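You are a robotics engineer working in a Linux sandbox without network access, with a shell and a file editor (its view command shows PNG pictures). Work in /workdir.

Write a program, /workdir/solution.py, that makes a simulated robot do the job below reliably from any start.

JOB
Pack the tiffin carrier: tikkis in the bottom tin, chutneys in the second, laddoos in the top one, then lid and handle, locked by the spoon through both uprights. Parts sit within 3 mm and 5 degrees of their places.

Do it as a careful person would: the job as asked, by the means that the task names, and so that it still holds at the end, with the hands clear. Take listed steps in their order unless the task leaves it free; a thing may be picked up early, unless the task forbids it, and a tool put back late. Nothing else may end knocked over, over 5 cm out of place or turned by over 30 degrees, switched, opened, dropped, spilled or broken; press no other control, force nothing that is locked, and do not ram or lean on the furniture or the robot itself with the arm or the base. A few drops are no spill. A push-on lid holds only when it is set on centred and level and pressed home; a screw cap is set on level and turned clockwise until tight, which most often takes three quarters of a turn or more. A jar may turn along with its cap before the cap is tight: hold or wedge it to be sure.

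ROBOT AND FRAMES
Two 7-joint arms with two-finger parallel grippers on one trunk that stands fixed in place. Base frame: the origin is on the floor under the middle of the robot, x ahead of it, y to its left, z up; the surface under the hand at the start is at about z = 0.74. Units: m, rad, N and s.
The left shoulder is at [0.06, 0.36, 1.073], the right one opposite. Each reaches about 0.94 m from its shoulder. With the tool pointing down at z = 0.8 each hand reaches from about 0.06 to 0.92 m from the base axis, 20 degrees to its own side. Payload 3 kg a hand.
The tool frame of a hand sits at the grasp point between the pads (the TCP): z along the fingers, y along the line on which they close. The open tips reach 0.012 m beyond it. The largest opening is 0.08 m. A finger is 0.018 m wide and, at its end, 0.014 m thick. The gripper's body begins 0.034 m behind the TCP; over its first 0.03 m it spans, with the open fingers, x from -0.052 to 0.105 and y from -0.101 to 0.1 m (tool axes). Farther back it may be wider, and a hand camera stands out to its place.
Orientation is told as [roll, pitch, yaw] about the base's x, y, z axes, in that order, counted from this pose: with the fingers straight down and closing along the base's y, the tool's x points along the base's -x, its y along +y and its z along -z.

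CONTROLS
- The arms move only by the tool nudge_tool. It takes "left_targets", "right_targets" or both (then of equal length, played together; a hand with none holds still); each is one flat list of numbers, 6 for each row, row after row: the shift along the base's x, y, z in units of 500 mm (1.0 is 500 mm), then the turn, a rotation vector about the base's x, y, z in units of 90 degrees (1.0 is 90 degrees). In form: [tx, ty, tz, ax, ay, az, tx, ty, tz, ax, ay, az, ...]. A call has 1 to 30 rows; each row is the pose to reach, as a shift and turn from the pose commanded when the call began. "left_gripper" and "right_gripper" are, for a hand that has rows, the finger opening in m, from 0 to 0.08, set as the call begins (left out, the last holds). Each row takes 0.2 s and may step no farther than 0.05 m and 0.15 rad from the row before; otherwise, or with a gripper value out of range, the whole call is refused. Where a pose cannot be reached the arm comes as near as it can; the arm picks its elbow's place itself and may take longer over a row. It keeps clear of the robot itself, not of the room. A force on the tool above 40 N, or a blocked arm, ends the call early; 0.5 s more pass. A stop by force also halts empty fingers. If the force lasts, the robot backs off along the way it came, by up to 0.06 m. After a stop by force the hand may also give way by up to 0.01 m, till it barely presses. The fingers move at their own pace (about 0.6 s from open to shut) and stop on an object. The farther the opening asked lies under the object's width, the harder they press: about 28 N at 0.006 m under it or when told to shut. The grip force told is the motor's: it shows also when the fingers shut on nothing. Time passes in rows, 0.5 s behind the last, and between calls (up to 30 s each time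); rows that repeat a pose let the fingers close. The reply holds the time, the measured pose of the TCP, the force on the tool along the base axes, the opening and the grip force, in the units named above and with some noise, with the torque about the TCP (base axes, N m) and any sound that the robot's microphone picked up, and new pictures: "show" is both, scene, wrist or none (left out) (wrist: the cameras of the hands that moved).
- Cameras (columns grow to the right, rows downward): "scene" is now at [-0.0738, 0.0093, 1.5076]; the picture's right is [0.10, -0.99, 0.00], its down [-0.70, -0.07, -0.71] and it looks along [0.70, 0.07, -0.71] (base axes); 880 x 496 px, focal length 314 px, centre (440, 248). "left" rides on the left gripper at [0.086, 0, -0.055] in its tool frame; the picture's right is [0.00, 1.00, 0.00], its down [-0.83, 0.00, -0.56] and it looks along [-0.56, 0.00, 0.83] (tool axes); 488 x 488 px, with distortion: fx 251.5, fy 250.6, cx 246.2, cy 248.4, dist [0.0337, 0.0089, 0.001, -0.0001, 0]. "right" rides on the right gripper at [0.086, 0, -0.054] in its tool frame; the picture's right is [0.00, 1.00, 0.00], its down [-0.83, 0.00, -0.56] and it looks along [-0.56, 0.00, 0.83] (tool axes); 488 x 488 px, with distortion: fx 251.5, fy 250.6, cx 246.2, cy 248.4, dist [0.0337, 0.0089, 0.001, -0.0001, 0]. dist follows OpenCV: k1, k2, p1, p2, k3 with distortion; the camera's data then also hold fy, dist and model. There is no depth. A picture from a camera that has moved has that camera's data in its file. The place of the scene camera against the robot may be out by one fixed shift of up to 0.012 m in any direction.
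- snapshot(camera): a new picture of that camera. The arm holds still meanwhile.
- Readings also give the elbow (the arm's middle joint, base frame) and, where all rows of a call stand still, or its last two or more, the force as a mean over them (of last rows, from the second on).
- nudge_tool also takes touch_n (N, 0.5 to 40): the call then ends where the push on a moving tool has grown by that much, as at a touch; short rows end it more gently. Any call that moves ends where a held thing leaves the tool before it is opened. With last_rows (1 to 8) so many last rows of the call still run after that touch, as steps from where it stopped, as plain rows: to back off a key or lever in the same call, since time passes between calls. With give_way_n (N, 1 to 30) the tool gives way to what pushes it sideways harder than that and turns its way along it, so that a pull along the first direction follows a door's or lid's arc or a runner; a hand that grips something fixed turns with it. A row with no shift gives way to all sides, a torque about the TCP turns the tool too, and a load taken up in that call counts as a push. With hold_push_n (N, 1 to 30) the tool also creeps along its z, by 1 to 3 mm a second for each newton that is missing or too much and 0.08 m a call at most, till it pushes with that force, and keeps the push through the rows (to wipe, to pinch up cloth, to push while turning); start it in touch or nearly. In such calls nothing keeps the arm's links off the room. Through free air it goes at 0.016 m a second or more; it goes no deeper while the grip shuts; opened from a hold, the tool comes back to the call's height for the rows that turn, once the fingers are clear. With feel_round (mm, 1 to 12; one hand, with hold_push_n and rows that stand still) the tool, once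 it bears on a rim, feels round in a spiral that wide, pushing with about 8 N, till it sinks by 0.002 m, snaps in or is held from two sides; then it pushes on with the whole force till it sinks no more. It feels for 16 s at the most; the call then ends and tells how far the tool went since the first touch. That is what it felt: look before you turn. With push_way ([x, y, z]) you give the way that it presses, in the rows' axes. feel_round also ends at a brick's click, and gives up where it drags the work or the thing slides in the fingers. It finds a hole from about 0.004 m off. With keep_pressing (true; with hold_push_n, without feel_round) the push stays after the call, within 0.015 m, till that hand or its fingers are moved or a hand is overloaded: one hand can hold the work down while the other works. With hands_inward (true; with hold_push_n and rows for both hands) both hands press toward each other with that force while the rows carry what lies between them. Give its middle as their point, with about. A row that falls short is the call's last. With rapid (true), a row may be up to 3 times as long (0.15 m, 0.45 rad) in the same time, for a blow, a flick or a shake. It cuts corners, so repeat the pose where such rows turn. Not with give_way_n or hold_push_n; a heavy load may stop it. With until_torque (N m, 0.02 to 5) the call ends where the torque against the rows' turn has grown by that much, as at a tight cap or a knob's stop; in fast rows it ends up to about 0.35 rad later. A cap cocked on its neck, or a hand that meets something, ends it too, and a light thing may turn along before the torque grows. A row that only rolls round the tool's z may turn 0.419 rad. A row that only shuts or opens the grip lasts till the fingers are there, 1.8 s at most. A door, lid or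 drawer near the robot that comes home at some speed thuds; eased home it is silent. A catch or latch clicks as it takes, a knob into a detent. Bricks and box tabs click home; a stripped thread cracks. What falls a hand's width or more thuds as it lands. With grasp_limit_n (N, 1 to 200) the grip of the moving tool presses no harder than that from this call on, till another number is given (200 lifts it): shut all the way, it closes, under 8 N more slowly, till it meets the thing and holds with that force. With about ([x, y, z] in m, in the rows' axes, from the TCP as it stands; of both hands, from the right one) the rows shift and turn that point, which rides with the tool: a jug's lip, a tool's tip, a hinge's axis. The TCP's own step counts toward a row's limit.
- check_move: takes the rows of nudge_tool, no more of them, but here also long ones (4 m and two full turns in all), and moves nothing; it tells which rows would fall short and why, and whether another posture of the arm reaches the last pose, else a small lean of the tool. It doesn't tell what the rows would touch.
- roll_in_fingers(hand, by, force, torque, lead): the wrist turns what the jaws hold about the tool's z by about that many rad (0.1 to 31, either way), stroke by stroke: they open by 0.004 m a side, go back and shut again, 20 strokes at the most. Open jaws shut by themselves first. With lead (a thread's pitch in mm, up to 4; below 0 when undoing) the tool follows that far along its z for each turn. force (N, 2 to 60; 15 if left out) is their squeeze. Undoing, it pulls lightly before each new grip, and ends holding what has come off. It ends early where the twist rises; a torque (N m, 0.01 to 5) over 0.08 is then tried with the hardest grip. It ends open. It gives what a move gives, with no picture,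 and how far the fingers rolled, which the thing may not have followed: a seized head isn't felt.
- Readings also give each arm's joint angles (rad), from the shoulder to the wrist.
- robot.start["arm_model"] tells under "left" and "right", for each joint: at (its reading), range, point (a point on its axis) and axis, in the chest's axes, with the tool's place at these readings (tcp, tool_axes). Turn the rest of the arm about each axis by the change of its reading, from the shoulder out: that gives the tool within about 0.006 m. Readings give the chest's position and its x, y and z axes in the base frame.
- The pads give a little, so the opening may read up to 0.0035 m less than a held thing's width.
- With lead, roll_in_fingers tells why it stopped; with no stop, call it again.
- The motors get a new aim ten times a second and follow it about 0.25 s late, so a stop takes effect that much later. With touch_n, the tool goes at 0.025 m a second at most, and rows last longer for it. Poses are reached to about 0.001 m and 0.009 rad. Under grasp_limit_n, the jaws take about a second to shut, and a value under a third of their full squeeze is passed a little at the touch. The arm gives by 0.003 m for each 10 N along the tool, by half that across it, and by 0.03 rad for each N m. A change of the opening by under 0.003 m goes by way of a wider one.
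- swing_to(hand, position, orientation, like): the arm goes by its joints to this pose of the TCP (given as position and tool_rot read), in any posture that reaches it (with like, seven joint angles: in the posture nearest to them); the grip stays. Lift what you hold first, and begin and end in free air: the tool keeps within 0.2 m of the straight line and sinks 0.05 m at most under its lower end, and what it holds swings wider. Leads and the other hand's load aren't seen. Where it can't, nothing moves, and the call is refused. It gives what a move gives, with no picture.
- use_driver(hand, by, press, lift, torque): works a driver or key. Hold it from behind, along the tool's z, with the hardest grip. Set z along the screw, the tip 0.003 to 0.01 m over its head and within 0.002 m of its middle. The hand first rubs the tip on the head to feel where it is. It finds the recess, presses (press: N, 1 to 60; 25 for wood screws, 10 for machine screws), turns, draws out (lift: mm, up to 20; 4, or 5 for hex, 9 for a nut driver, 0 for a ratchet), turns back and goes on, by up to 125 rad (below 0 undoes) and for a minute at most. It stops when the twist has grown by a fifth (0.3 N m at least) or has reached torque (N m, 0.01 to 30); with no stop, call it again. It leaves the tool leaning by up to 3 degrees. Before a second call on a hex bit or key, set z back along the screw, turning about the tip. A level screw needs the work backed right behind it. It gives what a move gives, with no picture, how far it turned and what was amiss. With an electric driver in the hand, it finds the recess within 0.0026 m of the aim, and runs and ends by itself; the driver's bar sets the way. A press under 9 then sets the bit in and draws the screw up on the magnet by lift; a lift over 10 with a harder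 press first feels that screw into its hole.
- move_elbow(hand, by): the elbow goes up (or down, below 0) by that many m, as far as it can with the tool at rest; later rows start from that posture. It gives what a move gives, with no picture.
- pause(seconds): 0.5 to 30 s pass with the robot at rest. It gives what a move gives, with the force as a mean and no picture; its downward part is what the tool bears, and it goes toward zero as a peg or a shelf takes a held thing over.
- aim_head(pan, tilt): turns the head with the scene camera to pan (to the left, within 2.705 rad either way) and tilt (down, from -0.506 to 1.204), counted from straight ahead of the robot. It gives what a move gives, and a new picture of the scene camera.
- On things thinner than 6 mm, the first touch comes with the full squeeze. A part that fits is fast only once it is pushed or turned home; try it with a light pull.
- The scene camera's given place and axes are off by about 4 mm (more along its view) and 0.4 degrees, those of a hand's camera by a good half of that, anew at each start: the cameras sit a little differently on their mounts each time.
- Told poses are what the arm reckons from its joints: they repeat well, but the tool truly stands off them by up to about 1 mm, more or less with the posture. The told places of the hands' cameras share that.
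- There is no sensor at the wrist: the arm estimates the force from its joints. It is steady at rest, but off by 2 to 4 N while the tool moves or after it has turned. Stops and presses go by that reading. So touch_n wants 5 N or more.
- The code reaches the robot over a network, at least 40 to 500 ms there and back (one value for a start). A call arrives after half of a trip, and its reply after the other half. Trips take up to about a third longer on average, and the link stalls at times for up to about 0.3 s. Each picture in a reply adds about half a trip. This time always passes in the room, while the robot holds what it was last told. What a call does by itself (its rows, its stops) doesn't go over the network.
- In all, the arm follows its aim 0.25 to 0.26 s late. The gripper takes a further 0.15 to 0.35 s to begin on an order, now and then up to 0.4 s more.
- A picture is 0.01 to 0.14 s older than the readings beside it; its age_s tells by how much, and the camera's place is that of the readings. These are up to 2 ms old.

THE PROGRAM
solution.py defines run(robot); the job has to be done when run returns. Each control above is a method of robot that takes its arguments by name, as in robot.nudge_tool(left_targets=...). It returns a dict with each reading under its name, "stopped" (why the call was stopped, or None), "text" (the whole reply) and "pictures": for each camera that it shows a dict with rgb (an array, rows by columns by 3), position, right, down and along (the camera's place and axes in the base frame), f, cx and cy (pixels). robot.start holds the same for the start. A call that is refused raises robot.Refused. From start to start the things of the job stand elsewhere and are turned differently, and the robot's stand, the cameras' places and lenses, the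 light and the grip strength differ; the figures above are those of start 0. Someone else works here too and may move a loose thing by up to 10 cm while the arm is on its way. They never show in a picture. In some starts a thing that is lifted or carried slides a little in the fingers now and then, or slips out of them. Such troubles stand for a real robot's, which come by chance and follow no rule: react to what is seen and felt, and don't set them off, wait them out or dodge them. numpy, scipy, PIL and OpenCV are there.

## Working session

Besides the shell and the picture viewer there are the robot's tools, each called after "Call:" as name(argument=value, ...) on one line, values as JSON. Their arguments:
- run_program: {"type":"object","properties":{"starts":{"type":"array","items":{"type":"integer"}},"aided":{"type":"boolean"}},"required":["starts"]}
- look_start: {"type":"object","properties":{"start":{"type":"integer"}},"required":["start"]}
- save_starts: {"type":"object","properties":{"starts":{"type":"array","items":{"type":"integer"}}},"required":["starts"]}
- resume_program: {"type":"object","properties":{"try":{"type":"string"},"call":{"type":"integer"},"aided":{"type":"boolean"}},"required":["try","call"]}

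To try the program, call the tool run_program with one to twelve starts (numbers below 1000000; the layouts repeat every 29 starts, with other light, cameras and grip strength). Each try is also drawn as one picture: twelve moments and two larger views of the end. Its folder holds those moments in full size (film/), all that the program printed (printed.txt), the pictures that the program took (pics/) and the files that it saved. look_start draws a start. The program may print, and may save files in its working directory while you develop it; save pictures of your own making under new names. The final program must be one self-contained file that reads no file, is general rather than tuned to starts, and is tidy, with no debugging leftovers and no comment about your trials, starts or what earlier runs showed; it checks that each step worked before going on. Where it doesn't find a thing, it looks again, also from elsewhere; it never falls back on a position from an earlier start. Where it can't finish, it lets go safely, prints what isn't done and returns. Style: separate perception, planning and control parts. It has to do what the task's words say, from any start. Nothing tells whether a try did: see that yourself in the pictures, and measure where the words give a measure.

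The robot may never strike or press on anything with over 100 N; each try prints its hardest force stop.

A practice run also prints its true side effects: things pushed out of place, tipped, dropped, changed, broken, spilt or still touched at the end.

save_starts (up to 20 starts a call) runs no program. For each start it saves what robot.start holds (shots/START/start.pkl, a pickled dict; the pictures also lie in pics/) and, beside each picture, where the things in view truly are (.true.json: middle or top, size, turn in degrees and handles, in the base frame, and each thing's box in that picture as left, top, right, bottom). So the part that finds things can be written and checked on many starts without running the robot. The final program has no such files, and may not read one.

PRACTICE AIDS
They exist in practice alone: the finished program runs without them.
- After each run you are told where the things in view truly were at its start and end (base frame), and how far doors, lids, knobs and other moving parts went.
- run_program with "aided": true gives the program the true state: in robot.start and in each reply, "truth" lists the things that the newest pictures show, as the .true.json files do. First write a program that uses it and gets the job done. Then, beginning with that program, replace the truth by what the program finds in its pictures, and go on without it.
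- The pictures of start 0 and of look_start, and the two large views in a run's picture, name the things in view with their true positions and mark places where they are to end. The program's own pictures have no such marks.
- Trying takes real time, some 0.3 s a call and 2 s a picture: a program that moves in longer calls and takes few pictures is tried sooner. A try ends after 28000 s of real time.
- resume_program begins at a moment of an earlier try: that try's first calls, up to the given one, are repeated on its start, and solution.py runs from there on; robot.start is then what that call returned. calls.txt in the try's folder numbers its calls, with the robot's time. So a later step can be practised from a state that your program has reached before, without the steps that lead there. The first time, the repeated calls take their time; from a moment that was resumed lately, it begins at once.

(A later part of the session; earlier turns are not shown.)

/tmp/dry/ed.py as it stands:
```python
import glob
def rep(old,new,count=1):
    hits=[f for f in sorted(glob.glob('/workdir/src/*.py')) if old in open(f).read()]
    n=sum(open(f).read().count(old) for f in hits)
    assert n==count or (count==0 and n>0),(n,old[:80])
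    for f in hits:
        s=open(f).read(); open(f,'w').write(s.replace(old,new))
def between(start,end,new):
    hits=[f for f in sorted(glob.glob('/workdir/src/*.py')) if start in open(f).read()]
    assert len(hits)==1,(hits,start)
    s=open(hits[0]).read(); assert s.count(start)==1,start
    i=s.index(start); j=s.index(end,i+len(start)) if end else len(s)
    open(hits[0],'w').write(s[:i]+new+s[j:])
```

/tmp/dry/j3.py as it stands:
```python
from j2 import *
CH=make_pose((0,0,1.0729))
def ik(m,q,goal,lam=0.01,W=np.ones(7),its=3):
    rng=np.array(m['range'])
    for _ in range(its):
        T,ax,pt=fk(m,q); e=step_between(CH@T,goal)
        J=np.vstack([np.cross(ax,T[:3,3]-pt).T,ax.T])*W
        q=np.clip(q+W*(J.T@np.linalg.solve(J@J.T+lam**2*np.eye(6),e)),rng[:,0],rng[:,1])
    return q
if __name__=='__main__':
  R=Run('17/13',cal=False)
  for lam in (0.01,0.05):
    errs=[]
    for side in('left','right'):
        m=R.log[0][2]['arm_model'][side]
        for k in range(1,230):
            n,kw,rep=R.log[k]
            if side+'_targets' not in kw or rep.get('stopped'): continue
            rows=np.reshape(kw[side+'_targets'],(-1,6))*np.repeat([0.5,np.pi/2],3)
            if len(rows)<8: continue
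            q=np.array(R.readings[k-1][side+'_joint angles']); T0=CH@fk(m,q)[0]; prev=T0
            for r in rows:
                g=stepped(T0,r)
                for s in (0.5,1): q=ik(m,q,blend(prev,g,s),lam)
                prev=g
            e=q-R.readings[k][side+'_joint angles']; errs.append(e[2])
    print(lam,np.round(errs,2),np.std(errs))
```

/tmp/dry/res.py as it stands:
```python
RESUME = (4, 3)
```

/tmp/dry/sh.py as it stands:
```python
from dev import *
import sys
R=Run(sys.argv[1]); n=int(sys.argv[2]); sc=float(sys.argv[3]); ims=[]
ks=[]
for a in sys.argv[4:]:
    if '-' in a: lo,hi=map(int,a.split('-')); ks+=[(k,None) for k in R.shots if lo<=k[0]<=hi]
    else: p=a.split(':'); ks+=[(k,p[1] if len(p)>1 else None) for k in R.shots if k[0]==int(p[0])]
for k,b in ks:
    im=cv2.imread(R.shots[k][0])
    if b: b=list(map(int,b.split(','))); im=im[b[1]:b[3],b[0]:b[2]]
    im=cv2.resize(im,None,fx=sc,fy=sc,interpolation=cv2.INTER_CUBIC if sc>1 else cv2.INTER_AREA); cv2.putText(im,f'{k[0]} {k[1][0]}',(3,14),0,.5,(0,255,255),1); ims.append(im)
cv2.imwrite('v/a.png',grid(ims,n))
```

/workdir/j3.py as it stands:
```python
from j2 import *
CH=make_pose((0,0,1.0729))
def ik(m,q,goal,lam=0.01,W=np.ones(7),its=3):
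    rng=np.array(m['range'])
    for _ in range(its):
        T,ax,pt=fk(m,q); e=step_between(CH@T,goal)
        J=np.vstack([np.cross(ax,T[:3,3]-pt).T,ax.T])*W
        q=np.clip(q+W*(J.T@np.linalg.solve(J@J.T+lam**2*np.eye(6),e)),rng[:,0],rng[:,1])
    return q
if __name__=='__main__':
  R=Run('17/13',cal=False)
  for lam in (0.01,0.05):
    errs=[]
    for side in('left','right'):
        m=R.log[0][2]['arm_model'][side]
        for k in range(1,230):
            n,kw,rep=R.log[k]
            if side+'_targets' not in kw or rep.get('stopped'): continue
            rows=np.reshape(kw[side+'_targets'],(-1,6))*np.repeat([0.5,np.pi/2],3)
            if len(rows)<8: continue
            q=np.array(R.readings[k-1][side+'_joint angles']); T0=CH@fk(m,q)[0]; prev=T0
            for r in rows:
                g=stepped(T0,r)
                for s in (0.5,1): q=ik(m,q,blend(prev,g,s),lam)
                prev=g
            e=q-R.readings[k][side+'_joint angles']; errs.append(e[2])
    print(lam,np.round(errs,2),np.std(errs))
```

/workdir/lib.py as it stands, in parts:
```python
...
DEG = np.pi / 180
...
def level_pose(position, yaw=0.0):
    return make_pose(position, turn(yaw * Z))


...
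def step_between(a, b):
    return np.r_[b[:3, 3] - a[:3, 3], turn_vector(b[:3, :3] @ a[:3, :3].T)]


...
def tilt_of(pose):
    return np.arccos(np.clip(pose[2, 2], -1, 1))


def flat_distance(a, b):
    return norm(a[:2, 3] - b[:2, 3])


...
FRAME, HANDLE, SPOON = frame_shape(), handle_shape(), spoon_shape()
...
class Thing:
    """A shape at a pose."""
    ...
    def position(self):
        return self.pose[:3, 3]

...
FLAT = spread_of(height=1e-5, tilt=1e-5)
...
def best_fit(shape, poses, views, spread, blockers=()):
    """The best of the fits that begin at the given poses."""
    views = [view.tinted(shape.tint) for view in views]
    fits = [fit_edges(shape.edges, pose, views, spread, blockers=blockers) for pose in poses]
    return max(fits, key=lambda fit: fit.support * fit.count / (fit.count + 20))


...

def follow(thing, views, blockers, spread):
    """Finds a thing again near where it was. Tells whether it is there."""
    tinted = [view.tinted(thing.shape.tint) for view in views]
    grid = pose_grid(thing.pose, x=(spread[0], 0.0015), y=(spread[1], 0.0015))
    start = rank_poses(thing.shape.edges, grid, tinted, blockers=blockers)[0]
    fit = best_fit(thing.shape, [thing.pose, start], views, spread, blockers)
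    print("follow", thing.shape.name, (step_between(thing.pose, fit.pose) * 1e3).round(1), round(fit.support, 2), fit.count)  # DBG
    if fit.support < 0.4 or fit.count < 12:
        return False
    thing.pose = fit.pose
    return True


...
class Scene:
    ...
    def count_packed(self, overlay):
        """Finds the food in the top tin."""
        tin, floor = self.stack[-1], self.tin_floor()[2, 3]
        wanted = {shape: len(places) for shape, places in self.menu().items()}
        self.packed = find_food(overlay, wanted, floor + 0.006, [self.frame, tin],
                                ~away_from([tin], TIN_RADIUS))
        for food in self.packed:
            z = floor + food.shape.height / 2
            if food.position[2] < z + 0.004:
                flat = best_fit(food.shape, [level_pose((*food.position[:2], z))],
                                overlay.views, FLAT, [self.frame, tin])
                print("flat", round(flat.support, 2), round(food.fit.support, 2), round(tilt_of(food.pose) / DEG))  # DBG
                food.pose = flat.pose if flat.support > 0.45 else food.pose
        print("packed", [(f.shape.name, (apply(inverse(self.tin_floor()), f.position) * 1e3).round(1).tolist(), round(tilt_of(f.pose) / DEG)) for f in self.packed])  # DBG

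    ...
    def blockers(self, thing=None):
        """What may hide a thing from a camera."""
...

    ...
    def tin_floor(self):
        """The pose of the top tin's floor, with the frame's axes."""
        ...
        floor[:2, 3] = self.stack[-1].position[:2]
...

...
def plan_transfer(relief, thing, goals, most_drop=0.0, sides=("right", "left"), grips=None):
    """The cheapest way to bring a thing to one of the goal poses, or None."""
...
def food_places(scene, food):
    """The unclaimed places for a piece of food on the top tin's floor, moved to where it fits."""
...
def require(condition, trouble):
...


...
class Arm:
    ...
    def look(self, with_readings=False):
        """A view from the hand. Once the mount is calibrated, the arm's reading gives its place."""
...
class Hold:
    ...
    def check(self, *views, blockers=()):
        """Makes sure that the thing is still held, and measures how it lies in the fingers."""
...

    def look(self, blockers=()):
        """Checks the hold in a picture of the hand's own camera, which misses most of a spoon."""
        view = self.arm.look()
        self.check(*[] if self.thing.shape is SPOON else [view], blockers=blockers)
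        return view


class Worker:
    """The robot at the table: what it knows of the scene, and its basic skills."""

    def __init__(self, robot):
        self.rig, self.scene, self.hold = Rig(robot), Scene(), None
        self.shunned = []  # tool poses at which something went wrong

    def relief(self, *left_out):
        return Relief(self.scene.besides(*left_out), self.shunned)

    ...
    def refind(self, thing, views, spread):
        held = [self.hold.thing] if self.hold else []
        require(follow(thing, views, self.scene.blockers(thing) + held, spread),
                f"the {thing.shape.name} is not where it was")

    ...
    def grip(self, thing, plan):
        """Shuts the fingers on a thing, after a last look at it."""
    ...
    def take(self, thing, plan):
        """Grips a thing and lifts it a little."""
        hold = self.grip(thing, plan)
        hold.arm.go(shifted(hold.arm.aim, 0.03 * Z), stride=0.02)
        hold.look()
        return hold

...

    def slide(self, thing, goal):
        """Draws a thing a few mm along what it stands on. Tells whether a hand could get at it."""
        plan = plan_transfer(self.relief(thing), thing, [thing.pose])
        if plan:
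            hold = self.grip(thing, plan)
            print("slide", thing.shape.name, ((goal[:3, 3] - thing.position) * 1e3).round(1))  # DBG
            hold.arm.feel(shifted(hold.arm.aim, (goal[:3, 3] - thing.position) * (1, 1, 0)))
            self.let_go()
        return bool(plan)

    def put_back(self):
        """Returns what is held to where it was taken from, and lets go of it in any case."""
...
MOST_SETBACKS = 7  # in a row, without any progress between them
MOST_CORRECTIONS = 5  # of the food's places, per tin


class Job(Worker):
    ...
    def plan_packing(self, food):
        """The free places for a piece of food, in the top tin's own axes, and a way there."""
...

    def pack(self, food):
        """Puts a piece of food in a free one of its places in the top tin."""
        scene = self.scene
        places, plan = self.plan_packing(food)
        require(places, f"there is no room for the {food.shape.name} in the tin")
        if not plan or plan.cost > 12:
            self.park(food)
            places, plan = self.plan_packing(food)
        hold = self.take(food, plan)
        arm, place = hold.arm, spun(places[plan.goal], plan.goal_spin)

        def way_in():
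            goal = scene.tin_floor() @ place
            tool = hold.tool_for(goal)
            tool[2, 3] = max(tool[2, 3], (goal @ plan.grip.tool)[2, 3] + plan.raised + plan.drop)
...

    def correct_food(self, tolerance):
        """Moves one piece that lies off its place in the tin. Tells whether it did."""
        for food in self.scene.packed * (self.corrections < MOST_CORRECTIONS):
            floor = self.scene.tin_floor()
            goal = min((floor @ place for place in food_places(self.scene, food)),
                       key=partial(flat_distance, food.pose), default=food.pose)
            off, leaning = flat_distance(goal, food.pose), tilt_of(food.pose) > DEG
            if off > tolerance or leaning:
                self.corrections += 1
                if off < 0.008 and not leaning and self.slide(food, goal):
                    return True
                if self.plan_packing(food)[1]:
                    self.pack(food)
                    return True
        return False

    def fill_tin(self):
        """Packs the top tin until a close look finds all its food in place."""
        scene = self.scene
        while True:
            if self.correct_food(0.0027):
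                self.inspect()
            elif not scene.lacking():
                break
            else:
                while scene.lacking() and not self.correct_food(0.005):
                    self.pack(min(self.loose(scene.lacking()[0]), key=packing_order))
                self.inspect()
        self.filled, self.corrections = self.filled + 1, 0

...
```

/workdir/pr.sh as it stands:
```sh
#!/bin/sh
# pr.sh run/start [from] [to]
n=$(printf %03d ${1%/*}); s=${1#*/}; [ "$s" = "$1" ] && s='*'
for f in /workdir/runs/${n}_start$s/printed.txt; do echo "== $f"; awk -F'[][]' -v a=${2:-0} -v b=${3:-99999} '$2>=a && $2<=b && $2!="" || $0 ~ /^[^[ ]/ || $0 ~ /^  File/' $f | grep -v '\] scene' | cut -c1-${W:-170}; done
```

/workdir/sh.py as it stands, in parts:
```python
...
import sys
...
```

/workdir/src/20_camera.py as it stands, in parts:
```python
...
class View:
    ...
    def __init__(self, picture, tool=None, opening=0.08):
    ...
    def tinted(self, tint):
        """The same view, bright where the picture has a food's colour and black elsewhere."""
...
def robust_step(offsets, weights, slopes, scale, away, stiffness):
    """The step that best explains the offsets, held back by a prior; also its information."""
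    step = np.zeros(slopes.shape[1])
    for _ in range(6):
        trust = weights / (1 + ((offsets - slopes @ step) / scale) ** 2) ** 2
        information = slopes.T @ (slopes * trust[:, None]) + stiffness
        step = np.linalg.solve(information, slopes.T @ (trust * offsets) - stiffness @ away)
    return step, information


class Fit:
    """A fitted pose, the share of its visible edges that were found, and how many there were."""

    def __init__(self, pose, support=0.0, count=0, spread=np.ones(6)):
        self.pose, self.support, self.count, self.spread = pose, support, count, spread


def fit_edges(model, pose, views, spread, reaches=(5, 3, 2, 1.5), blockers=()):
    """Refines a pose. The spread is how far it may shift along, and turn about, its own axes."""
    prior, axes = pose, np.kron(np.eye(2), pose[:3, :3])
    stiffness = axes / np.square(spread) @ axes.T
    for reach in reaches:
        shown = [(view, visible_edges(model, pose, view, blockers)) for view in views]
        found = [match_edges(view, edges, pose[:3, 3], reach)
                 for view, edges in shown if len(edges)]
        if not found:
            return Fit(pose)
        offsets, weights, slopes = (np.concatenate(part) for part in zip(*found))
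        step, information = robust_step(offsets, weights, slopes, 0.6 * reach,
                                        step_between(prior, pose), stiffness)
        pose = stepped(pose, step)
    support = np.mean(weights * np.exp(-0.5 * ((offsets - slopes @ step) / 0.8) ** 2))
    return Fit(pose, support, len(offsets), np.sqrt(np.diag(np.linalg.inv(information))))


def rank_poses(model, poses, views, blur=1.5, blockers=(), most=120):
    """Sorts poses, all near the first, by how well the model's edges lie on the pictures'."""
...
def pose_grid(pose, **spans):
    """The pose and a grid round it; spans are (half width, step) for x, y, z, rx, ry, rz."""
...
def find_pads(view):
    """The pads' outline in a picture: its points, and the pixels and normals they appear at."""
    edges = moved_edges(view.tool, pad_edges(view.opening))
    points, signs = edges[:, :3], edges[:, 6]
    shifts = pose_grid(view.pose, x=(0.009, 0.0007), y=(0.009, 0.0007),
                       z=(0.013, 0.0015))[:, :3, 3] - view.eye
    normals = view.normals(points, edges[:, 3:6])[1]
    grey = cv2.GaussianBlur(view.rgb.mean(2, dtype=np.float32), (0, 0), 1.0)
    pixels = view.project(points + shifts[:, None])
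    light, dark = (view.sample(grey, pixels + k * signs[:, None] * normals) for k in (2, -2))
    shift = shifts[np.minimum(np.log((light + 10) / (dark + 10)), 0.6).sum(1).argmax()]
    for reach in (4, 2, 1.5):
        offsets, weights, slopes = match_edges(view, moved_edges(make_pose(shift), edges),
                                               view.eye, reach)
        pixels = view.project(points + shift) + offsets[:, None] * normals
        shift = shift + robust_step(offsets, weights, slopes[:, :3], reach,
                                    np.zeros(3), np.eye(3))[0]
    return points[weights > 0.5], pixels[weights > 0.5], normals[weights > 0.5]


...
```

```bash
cd /workdir && W=200 ./pr.sh 19/2 60 69; W=200 ./pr.sh 19/2 276 284; python3 sh.py 19/2 4 0.9 62-68 277-283
```

```text
== /workdir/runs/019_start2/printed.txt
[60] take tikki right cost 8.5 lean 17 raised 1.2 drop 5.5
[63] follow tikki [-1.9  0.2  0.1 -0.  -0.   0. ] 0.53 45
[66] width 0.0424 10.3
[68] in hand tikki [-0. -0. -0.  0.  0. -0.] 0.06 31
[68] Trouble: the tikki lies amiss in the fingers
== /workdir/runs/019_start2/printed.txt
[276] follow frame [ 0.5 -0.  -0.2 -0.2 -1.8 -8.6] 0.66 710
[276] follow tin [ 0.3  0.2 -0.3  3.1 -3.5 -0.3] 0.74 886
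[276] packed [('tamarind chutney', [-28.2, 3.3, 20.6], 12), ('mint chutney', [30.2, 1.8, 20.7], 12)]
[276] take mint chutney left cost 9.8 lean 24 raised 0.0 drop 0.0
[278] follow mint chutney [ 0.9  2.6 -0.4 -0.  -0.   0. ] 0.56 45
[281] width 0.0504 8.4
[283] in hand mint chutney [-0.  -0.1 -0.2  0.  -0.   0. ] 0.16 40
[283] Trouble: the mint chutney lies amiss in the fingers
```

View /workdir/v/a.png

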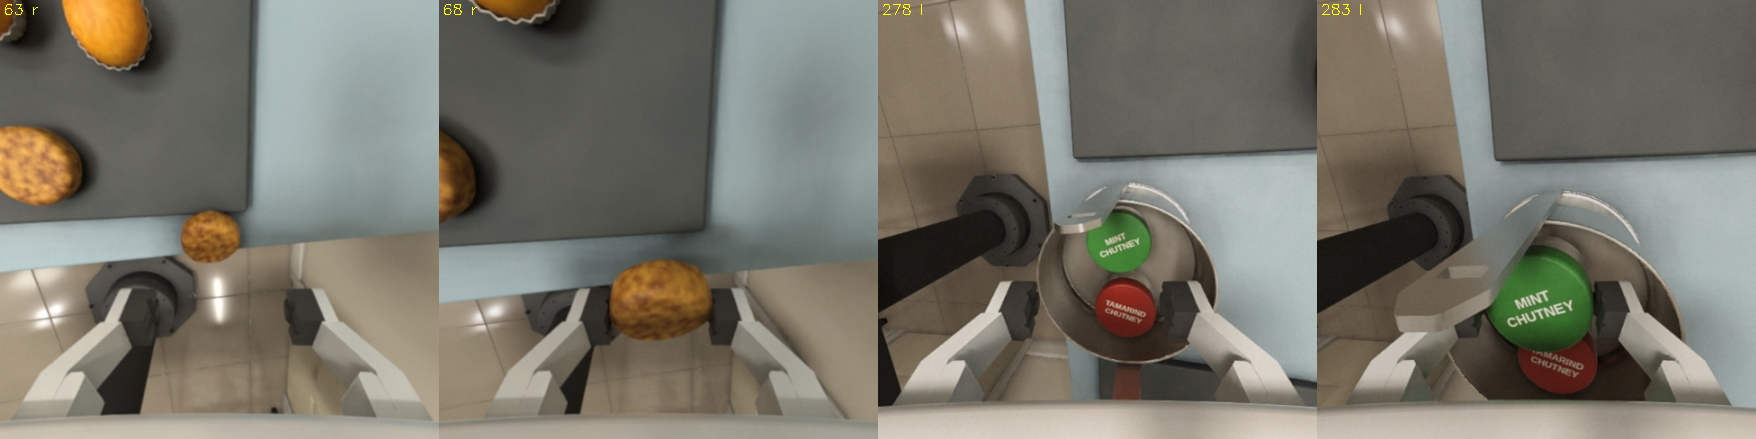

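```bash
cd /workdir && cat > e2.py <<'EOF'
from ed import *
between('def follow(thing, views, blockers, spread):','    print("follow"','''def follow(thing, views, blockers, spread, shaded=False):
    """Finds a thing again near where it was. Tells whether it is there."""
    views = [view.tinted(thing.shape.tint) for view in views]
    model = thing.shape.far_edges if shaded else thing.shape.edges
    grid = pose_grid(thing.pose, x=(spread[0], 0.0015), y=(spread[1], 0.0015))
    starts = [thing.pose, rank_poses(model, grid, views, blockers=blockers)[0]]
    fit = max((fit_edges(model, start, views, spread, blockers=blockers) for start in starts),
              key=Fit.merit)
''')
rep('''    return max(fits, key=lambda fit: fit.support * fit.count / (fit.count + 20))''','''    return max(fits, key=Fit.merit)''')
rep('''    def __init__(self, pose, support=0.0, count=0, spread=np.ones(6)):
        self.pose, self.support, self.count, self.spread = pose, support, count, spread
''','''    def __init__(self, pose, support=0.0, count=0):
        self.pose, self.support, self.count = pose, support, count

    def merit(self):
        return self.support * self.count / (self.count + 20)
''')
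rep('''    return Fit(pose, support, len(offsets), np.sqrt(np.diag(np.linalg.inv(information))))''','''    return Fit(pose, support, len(offsets))''')
rep('''        step, information = robust_step(offsets, weights, slopes, 0.6 * reach,
                                        step_between(prior, pose), stiffness)''','''        step = robust_step(offsets, weights, slopes, 0.6 * reach, step_between(prior, pose),
                           stiffness)''')
rep('''np.zeros(3), np.eye(3))[0]''','''np.zeros(3), np.eye(3))''')
rep('''    return step, information''','''    return step''')
rep('''held back by a prior; also its information."""''','''held back by a prior."""''')
between('''        for food in self.packed:
            z = floor''','''        print("packed"''','''        for food in self.packed:
            flat = Thing(food.shape, level_pose((*food.position[:2], floor + food.shape.height / 2)))
            if (food.position[2] < flat.position[2] + 0.009
                    and follow(flat, overlay.views, [self.frame, tin], FLAT, shaded=True)):
                food.pose = flat.pose
''')
rep('''        require(follow(thing, views, self.scene.blockers(thing) + held, spread),
                f"the''','''        shaded = thing in self.scene.packed
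        require(follow(thing, views, self.scene.blockers(thing) + held, spread, shaded),
                f"the''')
between('''    def look(self, blockers=()):''','''class Worker''','''    def look(self):
        """Checks the hold in the hand's own picture, unless that cannot tell how the thing lies."""
        view, shape = self.arm.look(), self.thing.shape
        unclear = shape is SPOON or shape.tint and tilt_of(self.origin) > DEG
        self.check(*[] if unclear else [view])
        return view


''')
between('''    def slide(self, thing, goal):''','''            hold = self.grip(thing, plan)
            print("slide"''','''    def slide(self, thing, goal, most_cost=np.inf):
        """Draws a thing a few mm along what it stands on. Tells whether a hand could get at it."""
        plan = plan_transfer(self.relief(thing), thing, [thing.pose])
        if within_reach := bool(plan) and plan.cost < most_cost:
''')
rep('''        return bool(plan)

    def put_back''','''        return within_reach

    def put_back''')
rep('''        if not plan or plan.cost > 12:
            self.park''','''        if not plan or plan.cost > 12 or tilt_of(food.pose) > DEG:
            self.park''')
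between('''    def correct_food(self, tolerance):''','''    def fill_tin''','''    def correct_food(self, tolerance):
        """Moves one piece that lies off its place in the tin. Tells whether it did."""
        for food in self.scene.packed * (self.corrections < MOST_CORRECTIONS):
            floor = self.scene.tin_floor()
            goal = min((floor @ place for place in food_places(self.scene, food)),
                       key=partial(flat_distance, food.pose), default=food.pose)
            off = np.inf if tilt_of(food.pose) > DEG else flat_distance(goal, food.pose)
            if off > tolerance:
                self.corrections += 1
                if off < 0.008 and self.slide(food, goal, 10 if off < FAR_OFF else np.inf):
                    return True
                if off > FAR_OFF and self.plan_packing(food)[1]:
                    self.pack(food)
                    return True
        return False

''')
rep('''self.correct_food(0.005)''','''self.correct_food(FAR_OFF)''')
rep('''self.correct_food(0.0027)''','''self.correct_food(OFF)''')
rep('''MOST_CORRECTIONS = 5  # of the food's places, per tin
''','''MOST_CORRECTIONS = 5  # of the food's places, per tin
OFF, FAR_OFF = 0.0028, 0.005  # food that lies far off its place takes the room of the next piece
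''')
EOF
python3 e2.py && ./build.sh rec.py res.py && sed -n 228,243p src/20_camera.py && (timeout 550 python3 fake.py 8 12 > f1.txt 2>&1 & timeout 550 python3 fake.py 19 28 > f2.txt 2>&1; wait; cut -c1-600 f1.txt f2.txt | tail -30)
```

```text
    offsets, weights = view.find_edges(pixels, normals, edges[:, 6], reach)
    moved = view.project(points + 1e-5 * np.eye(3)[:, None]) - pixels
    slopes = (moved * normals).sum(-1).T / 1e-5
    return offsets, weights, np.c_[slopes, np.cross(points - origin, slopes)]


def robust_step(offsets, weights, slopes, scale, away, stiffness):
    """The step that best explains the offsets, held back by a prior."""
    step = np.zeros(slopes.shape[1])
    for _ in range(6):
        trust = weights / (1 + ((offsets - slopes @ step) / scale) ** 2) ** 2
        information = slopes.T @ (slopes * trust[:, None]) + stiffness
        step = np.linalg.solve(information, slopes.T @ (trust * offsets) - stiffness @ away)
    return step


8 106 calls 44s frame [0.64  0.204] left ['tikki', 'tikki', 'mint chutney', 'tamarind chutney', 'laddoo', 'laddoo', 'laddoo', 'laddoo', 'tin', 'tin', 'lid', 'handle', 'spoon'] short [] lim [1.61 0.73 2.21 0.47 2.29 0.87 0.62] sw 29 elbow -0.37 wrist -0.38 wall -0.61 swings 4
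   fram r c0.6 l0 | tin l c0.1 l0 | tikk r c0.1 l0 | tikk l c8.7 l11 d6 | tikk l c7.8 l20 d5 | tikk r c0.1 l0 | Trouble: no hand can bring the tikki to its place | tikk r c0.0 l0 | Trouble: no hand can bring the tikki to its place
12 271 calls 78s frame [0.686 0.027] left [] short [] lim [1.27 0.3  1.51 0.52 2.02 0.16 0.53] sw 30 elbow -0.41 wrist -0.58 wall -0.81 swings 4
   tin l c0.0 l0 | tikk r c10.7 l11 d12 | tikk r c11.6 l11 d11 | tikk r c6.8 l20 d5 | tikk r c0.1 l0 | tikk l c10.0 l14 d5 | tin l c0.0 l0 | mint l c9.1 l16 d7 | tama r c4.7 l32 | tama r c5.7 l16 d7 | tin l c0.1 l0 | ladd r c2.4 l18 d2 | ladd r c2.4 l18 d2 | ladd r c4.4 l18 d2 | ladd l c4.9 l18 d2 | lid l c0.0 l0 | hand r c0.1 l0 | spoo r c0.7 l8 | spoo r c0.3 l0
19 291 calls 87s frame [0.619 0.182] left [] short [] lim [1.54 0.5  1.72 0.33 1.45 0.4  0.5 ] sw 27 elbow -0.38 wrist -0.43 wall -0.65 swings 8
   tin l c0.1 l0 | tikk r c0.1 l0 | tikk r c10.5 l11 d9 | tikk l c9.1 l11 d6 | tikk r c0.1 l0 | tikk l c10.0 l14 d5 | tikk r c0.2 l0 | tikk l c10.0 l14 d5 | tin l c0.1 l0 | mint l c7.7 l16 d7 | tama l c7.9 l16 d7 | tin l c0.1 l0 | ladd r c2.8 l27 | ladd r c3.3 l18 | ladd l c4.4 l27 d2 | ladd l c4.3 l18 d2 | lid l c0.3 l10 | hand r c0.5 l15 | spoo r c3.3 l16 | spoo r c0.6 l0
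28 279 calls 62s frame [0.604 0.128] left ['spoon'] short [] lim [1.68 0.39 1.85 0.45 1.97 0.28 0.47] sw 22 elbow -0.39 wrist -0.48 wall -0.71 swings 10
   tin l c0.1 l0 | tikk r c11.5 l11 d11 | tikk r c11.6 l11 d11 | tikk r c0.1 l0 | tikk l c8.8 l14 d8 | tikk r c0.2 l0 | tikk l c10.0 l14 d5 | tin l c0.1 l0 | mint r c5.3 l16 d8 | tama r c3.6 l32 | tama l c5.6 l16 d8 | tin l c0.1 l0 | ladd r c1.6 l18 | ladd r c3.1 l18 | ladd l c3.7 l18 | ladd l c4.0 l18 | lid l c0.1 l0 | hand r c0.1 l0 | spoo r c1.6 l8 | Trouble: no hand can bring the spoon to its place | spoo r c0.1 l0 | Trouble: no hand can bring the spoon to its place
```

Call:
run_program(starts=[2,11,10,13], aided=true)

```text
start 2: the program ran to its end; ended at 1342 s after 553 calls; force stops 0; side effects: none; picture: runs/020_start2/film.png
truly, at the start (base frame, m): tiffin frame middle [0.801, 0.116, 0.824], turned -7.0 degrees; tiffin tin middle [0.678, 0.321, 0.776], turned -92.0 degrees; tiffin tin middle [0.662, 0.578, 0.774], turned -20.0 degrees; tiffin tin middle [0.861, 0.309, 0.776], turned -141.0 degrees; shallow tiffin lid middle [0.88, 0.506, 0.761], turned -69.0 degrees; fried tikki middle [0.662, 0.016, 0.757], turned 101.0 degrees; laddoo middle [0.709, -0.066, 0.768], turned -14.0 degrees; fried tikki middle [0.653, -0.13, 0.76], turned 165.0 degrees; laddoo middle [0.718, -0.121, 0.768], turned -92.0 degrees; fried tikki middle [0.643, -0.195, 0.76], turned 8.0 degrees; laddoo middle [0.716, -0.197, 0.768], turned -92.0 degrees; fried tikki middle [0.585, -0.292, 0.754], turned -124.0 degrees; laddoo middle [0.706, -0.252, 0.768], turned -9.0 degrees; mint chutney middle [0.8, -0.034, 0.768], turned -92.0 degrees; tamarind chutney middle [0.881, -0.036, 0.768], turned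 -92.0 degrees; carrying handle middle [0.797, -0.207, 0.787], turned -92.0 degrees
truly, at the end (base frame, m): tiffin frame middle [0.651, 0.146, 0.824], turned 90.0 degrees; tiffin tin middle [0.65, 0.146, 0.809], turned -102.0 degrees; tiffin tin middle [0.651, 0.146, 0.767], turned -115.0 degrees; tiffin tin middle [0.651, 0.146, 0.851], turned -132.0 degrees; shallow tiffin lid middle [0.65, 0.146, 0.878], turned -58.0 degrees; carrying handle middle [0.651, 0.146, 0.91], turned -90.0 degrees; locking spoon middle [0.651, 0.123, 0.889], turned -89.0 degrees; food board middle [0.764, -0.161, 0.752], turned -92.0 degrees
  0.   -1.3  -2.  -10.9] 0.57 551
[542] on stack spoon [ 1.8  0.8 -1.  -2.  11.4 10.6] 0.61 455
[542] seated? spoon [ 1.8  0.8 -1. ] 0.7
[551] follow frame [ 0.  -0.   0.1  0.1 -1.5  3.6] 0.59 547
[551] on stack spoon [ 0.7  0.8 -1.1  0.7 12.3  6.6] 0.63 459
[553] The carrier is packed and locked.

start 11: the program ran to its end; ended at 1141 s after 475 calls; force stops 0; side effects: none; picture: runs/020_start11/film.png
truly, at the start (base frame, m): tiffin frame middle [0.824, 0.081, 0.824], turned 6.0 degrees; tiffin tin middle [0.616, 0.272, 0.776], turned -93.0 degrees; tiffin tin middle [0.59, 0.499, 0.776], turned 57.0 degrees; tiffin tin middle [0.78, 0.264, 0.776], turned -93.0 degrees; shallow tiffin lid middle [0.862, 0.46, 0.761], turned -136.0 degrees; fried tikki middle [0.592, -0.052, 0.76], turned 90.0 degrees; laddoo middle [0.683, 0.048, 0.757], turned -53.0 degrees; fried tikki middle [0.595, -0.172, 0.76], turned -40.0 degrees; laddoo middle [0.668, -0.172, 0.768], turned -90.0 degrees; fried tikki middle [0.595, -0.248, 0.76], turned 10.0 degrees; laddoo middle [0.668, -0.248, 0.768], turned -90.0 degrees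; fried tikki middle [0.572, -0.33, 0.76], turned -106.0 degrees; laddoo middle [0.668, -0.324, 0.768], turned -90.0 degrees; mint chutney middle [0.747, -0.082, 0.768], turned -90.0 degrees; tamarind chutney middle [0.823, -0.057, 0.768], turned 179.0 degrees; carrying handle middle [0.75, -0.255, 0.787], turned -90.0 degrees
truly, at the end (base frame, m): tiffin frame middle [0.591, 0.094, 0.824], turned 90.0 degrees; tiffin tin middle [0.591, 0.093, 0.851], turned -103.0 degrees; tiffin tin middle [0.592, 0.094, 0.809], turned -30.0 degrees; tiffin tin middle [0.592, 0.094, 0.767], turned -160.0 degrees; shallow tiffin lid middle [0.591, 0.094, 0.878], turned -94.0 degrees; carrying handle middle [0.592, 0.094, 0.91], turned -90.0 degrees; locking spoon middle [0.592, 0.071, 0.889], turned -89.0 degrees; food board middle [0.715, -0.21, 0.752], turned -90.0 degrees; tin board middle [0.702, 0.35, 0.746], turned -93.0 degrees
-0.6 -0.   4.7] 0.49 490
[465] on stack spoon [-13.   -1.1   0.7  -1.6 -14.   11.6] 0.66 569
[465] seated? spoon [-13.   -1.1   0.7] 0.8
[474] follow frame [ 0.4 -0.   0.  -0.9 -0.6  7.2] 0.49 454
[474] on stack spoon [ 1.1 -0.2 -0.2  1.2 -0.1 12.7] 0.63 455
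[475] The carrier is packed and locked.

start 10: the program ran to its end; ended at 912 s after 448 calls; force stops 0; side effects: none; picture: runs/020_start10/film.png
truly, at the start (base frame, m): tiffin frame middle [0.734, 0.211, 0.824], turned -85.0 degrees; tiffin tin middle [0.595, 0.387, 0.776], turned 95.0 degrees; tiffin tin middle [0.568, 0.588, 0.776], turned -140.0 degrees; tiffin tin middle [0.795, 0.4, 0.776], turned -87.0 degrees; shallow tiffin lid middle [0.794, 0.59, 0.761], turned -122.0 degrees; fried tikki middle [0.537, 0.132, 0.748], turned -75.0 degrees; laddoo middle [0.618, 0.151, 0.756], turned 172.0 degrees; fried tikki middle [0.595, -0.022, 0.76], turned -40.0 degrees; laddoo middle [0.668, -0.022, 0.768], turned -90.0 degrees; fried tikki middle [0.595, -0.098, 0.76], turned 10.0 degrees; laddoo middle [0.668, -0.098, 0.768], turned -90.0 degrees; fried tikki middle [0.549, -0.199, 0.757], turned -15.0 degrees; laddoo middle [0.668, -0.174, 0.768], turned -90.0 degrees; mint chutney middle [0.766, 0.051, 0.768], turned 3.0 degrees; tamarind chutney middle [0.884, 0.07, 0.764], turned 163.0 degrees; carrying handle middle [0.75, -0.105, 0.787], turned -90.0 degrees
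truly, at the end (base frame, m): tiffin frame middle [0.635, 0.192, 0.824], turned -90.0 degrees; tiffin tin middle [0.636, 0.193, 0.851], turned 47.0 degrees; tiffin tin middle [0.636, 0.193, 0.767], turned 123.0 degrees; tiffin tin middle [0.636, 0.193, 0.809], turned -162.0 degrees; shallow tiffin lid middle [0.636, 0.192, 0.878], turned -146.0 degrees; carrying handle middle [0.636, 0.193, 0.91], turned -90.0 degrees; locking spoon middle [0.636, 0.17, 0.889], turned -90.0 degrees; food board middle [0.715, -0.06, 0.752], turned -90.0 degrees
  0.3 -0.5 -4.4] 0.53 493
[436] on stack spoon [-13.6  -0.2   1.1  -2.1 -22.1  24.1] 0.6 565
[436] seated? spoon [-13.6  -0.2   1.1] 1.3
[446] follow frame [-0.3 -0.4  0.  -1.  -0.8 -5.7] 0.49 495
[446] on stack spoon [ 1.3  5.  -0.8 -1.5 -1.6 77.8] 0.53 534
[448] The carrier is packed and locked.

start 13: the program ran to its end; ended at 1032 s after 503 calls; force stops 0; side effects: none; picture: runs/020_start13/film.png
truly, at the start (base frame, m): tiffin frame middle [0.755, 0.015, 0.824], turned -86.0 degrees; tiffin tin middle [0.64, 0.202, 0.776], turned -89.0 degrees; tiffin tin middle [0.631, 0.431, 0.776], turned -121.0 degrees; tiffin tin middle [0.805, 0.205, 0.776], turned -89.0 degrees; shallow tiffin lid middle [0.881, 0.396, 0.76], turned -152.0 degrees; fried tikki middle [0.542, -0.052, 0.748], turned 48.0 degrees; laddoo middle [0.643, -0.144, 0.768], turned -123.0 degrees; fried tikki middle [0.593, -0.217, 0.76], turned -129.0 degrees; laddoo middle [0.661, -0.235, 0.768], turned -87.0 degrees; fried tikki middle [0.561, -0.314, 0.76], turned -66.0 degrees; laddoo middle [0.628, -0.31, 0.768], turned -81.0 degrees; fried tikki middle [0.547, -0.389, 0.756], turned 125.0 degrees; laddoo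 middle [0.67, -0.386, 0.768], turned -87.0 degrees; mint chutney middle [0.735, -0.14, 0.768], turned -87.0 degrees; tamarind chutney middle [0.817, -0.136, 0.768], turned -87.0 degrees; carrying handle middle [0.748, -0.313, 0.787], turned -87.0 degrees
truly, at the end (base frame, m): tiffin frame middle [0.666, 0.0, 0.824], turned -90.0 degrees; tiffin tin middle [0.665, 0.001, 0.767], turned -146.0 degrees; tiffin tin middle [0.666, 0.0, 0.809], turned 161.0 degrees; tiffin tin middle [0.667, 0.0, 0.851], turned -102.0 degrees; shallow tiffin lid middle [0.667, 0.0, 0.878], turned -155.0 degrees; carrying handle middle [0.667, 0.0, 0.91], turned -90.0 degrees; locking spoon middle [0.666, -0.024, 0.889], turned -91.0 degrees; food board middle [0.71, -0.27, 0.752], turned -87.0 degrees; tin board middle [0.721, 0.286, 0.746], turned -89.0 degrees
.  -0.7 -3.5 -8. ] 0.55 553
[491] on stack spoon [ 5.4  0.4 -0.5  0.3  2.3 -2.8] 0.68 606
[491] seated? spoon [ 5.4  0.4 -0.5] 0.1
[501] follow frame [ -0.2   1.    0.2   0.2  -2.9 -14.8] 0.48 554
[501] on stack spoon [-0.6  1.7  1.   1.5 -5.1 20.2] 0.63 520
[503] The carrier is packed and locked.
```

```bash
cd /workdir; cat fake.py
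```

```text
"""dry run of the job on saved scenes with a perfect robot and perfect perception"""
import sys, lib, types, builtins
from t3 import *
from j3 import ik,fk,CH
class Fake:
    class Refused(Exception): pass
    def __init__(s):
        s.start=startd(1); s.r={k:v for k,v in s.start.items()}; s.T={c:tool_of(s.r,c) for c in('left','right')}; s.n=0; s.bad=[]; s.lim=np.full(7,9.); s.sw=0; s.ey=s.wy=0; s.swings=0
    def nudge_tool(s,**k):
        s.n+=1
        for c in s.T:
            if c+'_targets' in k:
                rows=np.reshape(k[c+'_targets'],(-1,6))*np.repeat([.5,np.pi/2],3); assert len(rows)<=30
                P=[s.T[c]]+[stepped(s.T[c],r) for r in rows]
                for a,b in zip(P,P[1:]):
                    d=step_between(a,b); assert norm(d[:3])<=.05 and norm(d[3:])<=.15
                m=s.start['arm_model'][c]; q=np.array(s.r[c+'_joint angles']); worst=0
                for a,b in zip(P,P[1:]):
                    if abs(a-b).max()<1e-6: continue
                    q=ik(m,ik(m,q,blend(a,b,.5),its=1),b); F,ax,pt=fk(m,q); worst=max(worst,norm((CH@F)[:3,3]-b[:3,3]))
                    rng=np.array(m['range']); s.lim=np.minimum(s.lim,np.minimum(q-rng[:,0],rng[:,1]-q)); s.sw=max(s.sw,abs(np.arcsin(ax[3][2]))/DEG)
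                    if c=='right': s.ey=min(s.ey,pt[3][1]); s.wy=min(s.wy,pt[4][1],b[1,3])
                if worst>0.002: s.bad.append((s.n,c,round(worst,3)))
                s.r[c+'_joint angles']=q
                s.T[c]=T=P[-1]; s.r[c+'_position']=T[:3,3]; s.r[c+'_tool_rot']=Rotation.from_matrix(T[:3,:3]@TOOL_DOWN).as_euler('xyz')
            if c+'_gripper' in k:
                w=k[c+'_gripper']; h=s.job.hold
                s.r[c+'_width']=h.plan.grip.width if w==0 and h else w; s.r[c+'_finger_force']=10
        return {**s.r,'stopped':None}
    def swing_to(s,hand,like,**k):
        s.swings+=1; s.r[hand+'_joint angles']=ik(s.start['arm_model'][hand],np.array(like),s.T[hand],its=8); return {**s.r,'stopped':None}
    def pause(s,**k): return {**s.r,'stopped':None}
def dry(S,verbose=False):
    out=[]
    def pr(*a):
        if a[0]=='take': out.append(f"{a[1][:4]} {a[2][0]} c{a[4]} l{a[6]}"+(f" d{a[10]:.0f}" if a[10]>1 else ''))
        elif 'Trouble' in a[0] or a[0]=='slide' or verbose: out.append(' '.join(map(str,a)))
    lib.print=pr
    lib.Arm.look=lambda a,**k:types.SimpleNamespace(tool=a.pose,blockers=[])
    lib.follow=lambda *a:True; lib.fit_in_hand=lambda s,ih,*a:ih; lib.calibrate_mount=lambda v:np.ones(6); lib.Overlay=lambda *a:None
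    lib.Scene.find_all=lambda s,v:True; lib.Scene.count_packed=lambda s,o:None
    lib.find_on_stack=lambda s,v:[s.arrived()]
    r=Fake(); job=r.job=Job(r); job.scene=S
    lib.find_food=lambda o,c,z,k,where:[t for t in S.loose if t.shape in c and where[cells_of(t.position)]]
    feel=lib.Arm.feel
    def f2(a,*p,**k):
        if a.opening==0 and len(S.stack)==5: S.arrived().pose=seat(S.frame,5)
        return feel(a,*p,**k)
    for a in job.rig.arms.values(): a.feel=types.MethodType(f2,a)
    lib.MOST_SETBACKS=2; t0=time.time(); job.work()
    return f"{r.n} calls {time.time()-t0:.0f}s frame {S.frame.position[:2].round(3)} left {job.not_done()} short {r.bad} lim {r.lim.round(2)} sw {r.sw:.0f} elbow {r.ey:.2f} wrist {r.wy:.2f} wall {min(t.position[1] for t in S.furnishings)-0.545:.2f} swings {r.swings}\n   "+' | '.join(out)
if __name__=='__main__':
    for s in sys.argv[1:]: builtins.print(s,dry(load(f'scenes/{s}.pkl')),flush=True)
```

```bash
cd /workdir && cat > sm.sh <<'EOF'
#!/bin/sh
# summary of a run: takes, troubles, slides
n=$(printf %03d $1)
for d in /workdir/runs/${n}_start${2:-*}; do echo "== $(basename $d)"; grep -E "take |Trouble|slide|Not done|Traceback|feel" $d/printed.txt | sed -E 's/ chutney//; s/take ([a-z]{3})[a-z]* (.)[a-z]* cost ([0-9.]*) lean ([0-9]*) raised [0-9.]* drop ([0-9]*)\.[0-9]*/\1 \2 c\3 l\4 d\5/; s/ d0$//; s/ l0$//; s/(feel \[[^]]*\]).*/\1/; s/  */ /g' | tr '\n' '|'; echo; done
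EOF
chmod +x sm.sh; ./sm.sh 20; python3 fd.py 20/2 20/11 20/10 20/13
```

```text
== 020_start10
[17] lad r c0.2 l9|[34] fra l c0.7|[53] tin l c0.1|[67] feel [-0.1 -0.4 1. 5.1 -2.2 1.7]|[77] tik r c2.3 l17|[92] tik r c11.8 l14 d12|[107] tik l c9.0 l11 d10|[122] tik l c11.2 l14 d14|[137] tik r c0.4|[153] tik l c12.9 l14 d13|[174] tin l c0.1|[188] feel [-0.3 0.3 1. 4. -2.2 1.5]|[198] min l c6.4 l16 d7|[213] tam l c8.9 l56|[228] tam l c9.0 l16 d7|[248] tin l c0.1|[262] feel [ 0.2 -0.1 1. 0.5 2.1 -3.7]|[271] lad r c3.9 l27 d2|[289] lad l c2.7 l18|[305] lad l c5.0 l18 d3|[320] lad l c6.2 l18 d9|[340] lid l c0.0|[363] han r c0.8 l15|[386] spo r c2.5 l8|[402] spo r c0.3|
== 020_start11
[17] lad l c2.7 l27|[32] fra l c0.9|[50] tin l c0.0|[64] feel [ 0.5 0.2 0.8 1.9 -1.7 2.5]|[74] tik r c8.8 l11 d6|[88] tik r c9.0 l14 d10|[104] tik l c9.2 l14 d3|[120] tik r c10.5 l14 d8|[142] tin l c0.0|[156] feel [ 0.1 0.1 0.8 -0.8 -1.7 1. ]|[164] min l c5.9 l16 d7|[181] tam r c6.6 l16 d7|[187] Trouble: the tamarind is not in the fingers|[217] tam r c5.6 l16 d7|[239] tin l c0.1|[263] lad r c2.8 l18|[277] lad r c2.8 l18|[292] lad r c3.5 l18|[307] lad l c3.6 l18|[328] lid l c0.1|[351] han r c0.1|[363] Trouble: the uprights are not where they were|[394] han r c0.5 l15|[416] spo r c0.7 l8|[432] spo r c0.3|
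== 020_start13
[16] fra r c0.4|[35] tin l c0.0|[59] tik r c1.5 l17|[76] tik r c8.3 l11 d10|[90] tik r c8.6 l14 d13|[104] tik r c10.4 l14 d8|[118] tik r c10.5 l14 d8|[141] tin l c0.0|[155] feel [-0.1 -0.7 1. 0.6 -0.9 3.8]|[163] min l c8.7 l16 d7|[179] tam r c7.0 l16 d7|[201] tin l c0.1|[225] lad r c2.8 l18|[239] lad r c2.2 l18|[253] lad r c4.3 l18|[268] lad l c4.2 l18|[292] tin r c1.7 l10|[297] slide tin [ -3.9 1.1 -87.6]|[308] tin l c1.3|[313] slide tin [ 3.8 -0.5 -86.5]|[322] lid l c1.3 l20|[345] han r c0.1|[367] spo r c0.8 l8|[383] spo r c0.3|[467] Trouble: the spoon does not come to its place|
== 020_start2
[17] fra l c0.8|[37] Trouble: the frame is not where it was|[55] fra r c0.3|[77] tin l c0.0|[91] feel [ 0. -0. 1.7 -3.7 1.1 -2. ]|[101] tik r c0.7|[117] tik l c9.4 l11 d11|[133] tik r c11.0 l14 d13|[148] tik l c11.7 l14 d15|[165] tik r c5.1 l40|[181] tik r c12.1 l14 d15|[204] tin l c0.1|[226] min l c7.3 l16 d7|[242] tam r c4.3 l32|[257] tam r c7.8 l16 d7|[271] Trouble: the tamarind is not where it was|[295] tin l c0.1|[320] lad r c3.1 l18|[334] lad r c4.5 l18|[351] lad l c5.6 l18|[367] lad l c5.0 l18 d3|[388] lid l c0.7 l10|[411] han r c0.5 l15|[434] spo r c3.2 l16|[450] spo r c0.5|[517] Trouble: the spoon is not in the uprights|
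20/2 tik 130:-24,-23 | tik 145:25,-24 | tik 162:-24,25 | tik 193:25,24 | min 239:30,1 | tam 269:-30,0 | lad 331:-23,-23 | lad 345:24,-23 | lad 364:-23,23 > 365:-23,23 | lad 380:24,24
20/11 tik 86:-25,-24 | tik 100:-24,24 | tik 117:24,-23 | tik 132:25,24 | min 177:29,1 | tam 229:-30,1 | lad 274:-23,-23 | lad 289:23,23 t3 | lad 303:-23,23 | lad 319:24,-24
20/10 tik 104:-23,24 | tik 120:24,24 | tik 134:24,-24 | tik 166:-24,-25 | min 211:-30,0 | tam 240:30,0 | lad 283:-23,24 > 284:-24,24 | lad 302:23,-23 | lad 317:-24,-23 > 318:-24,-23 | lad 332:25,25
20/13 tik 88:24,24 | tik 102:-24,24 | tik 116:24,-24 | tik 130:-24,-23 | min 176:-30,-1 | tam 191:30,-1 | lad 236:-22,-24 > 237:-22,-24 | lad 250:24,-22 > 251:24,-22 > 298:25,-23 > 359:24,-22 | lad 264:23,24 | lad 280:-24,23 > 281:-24,23
```

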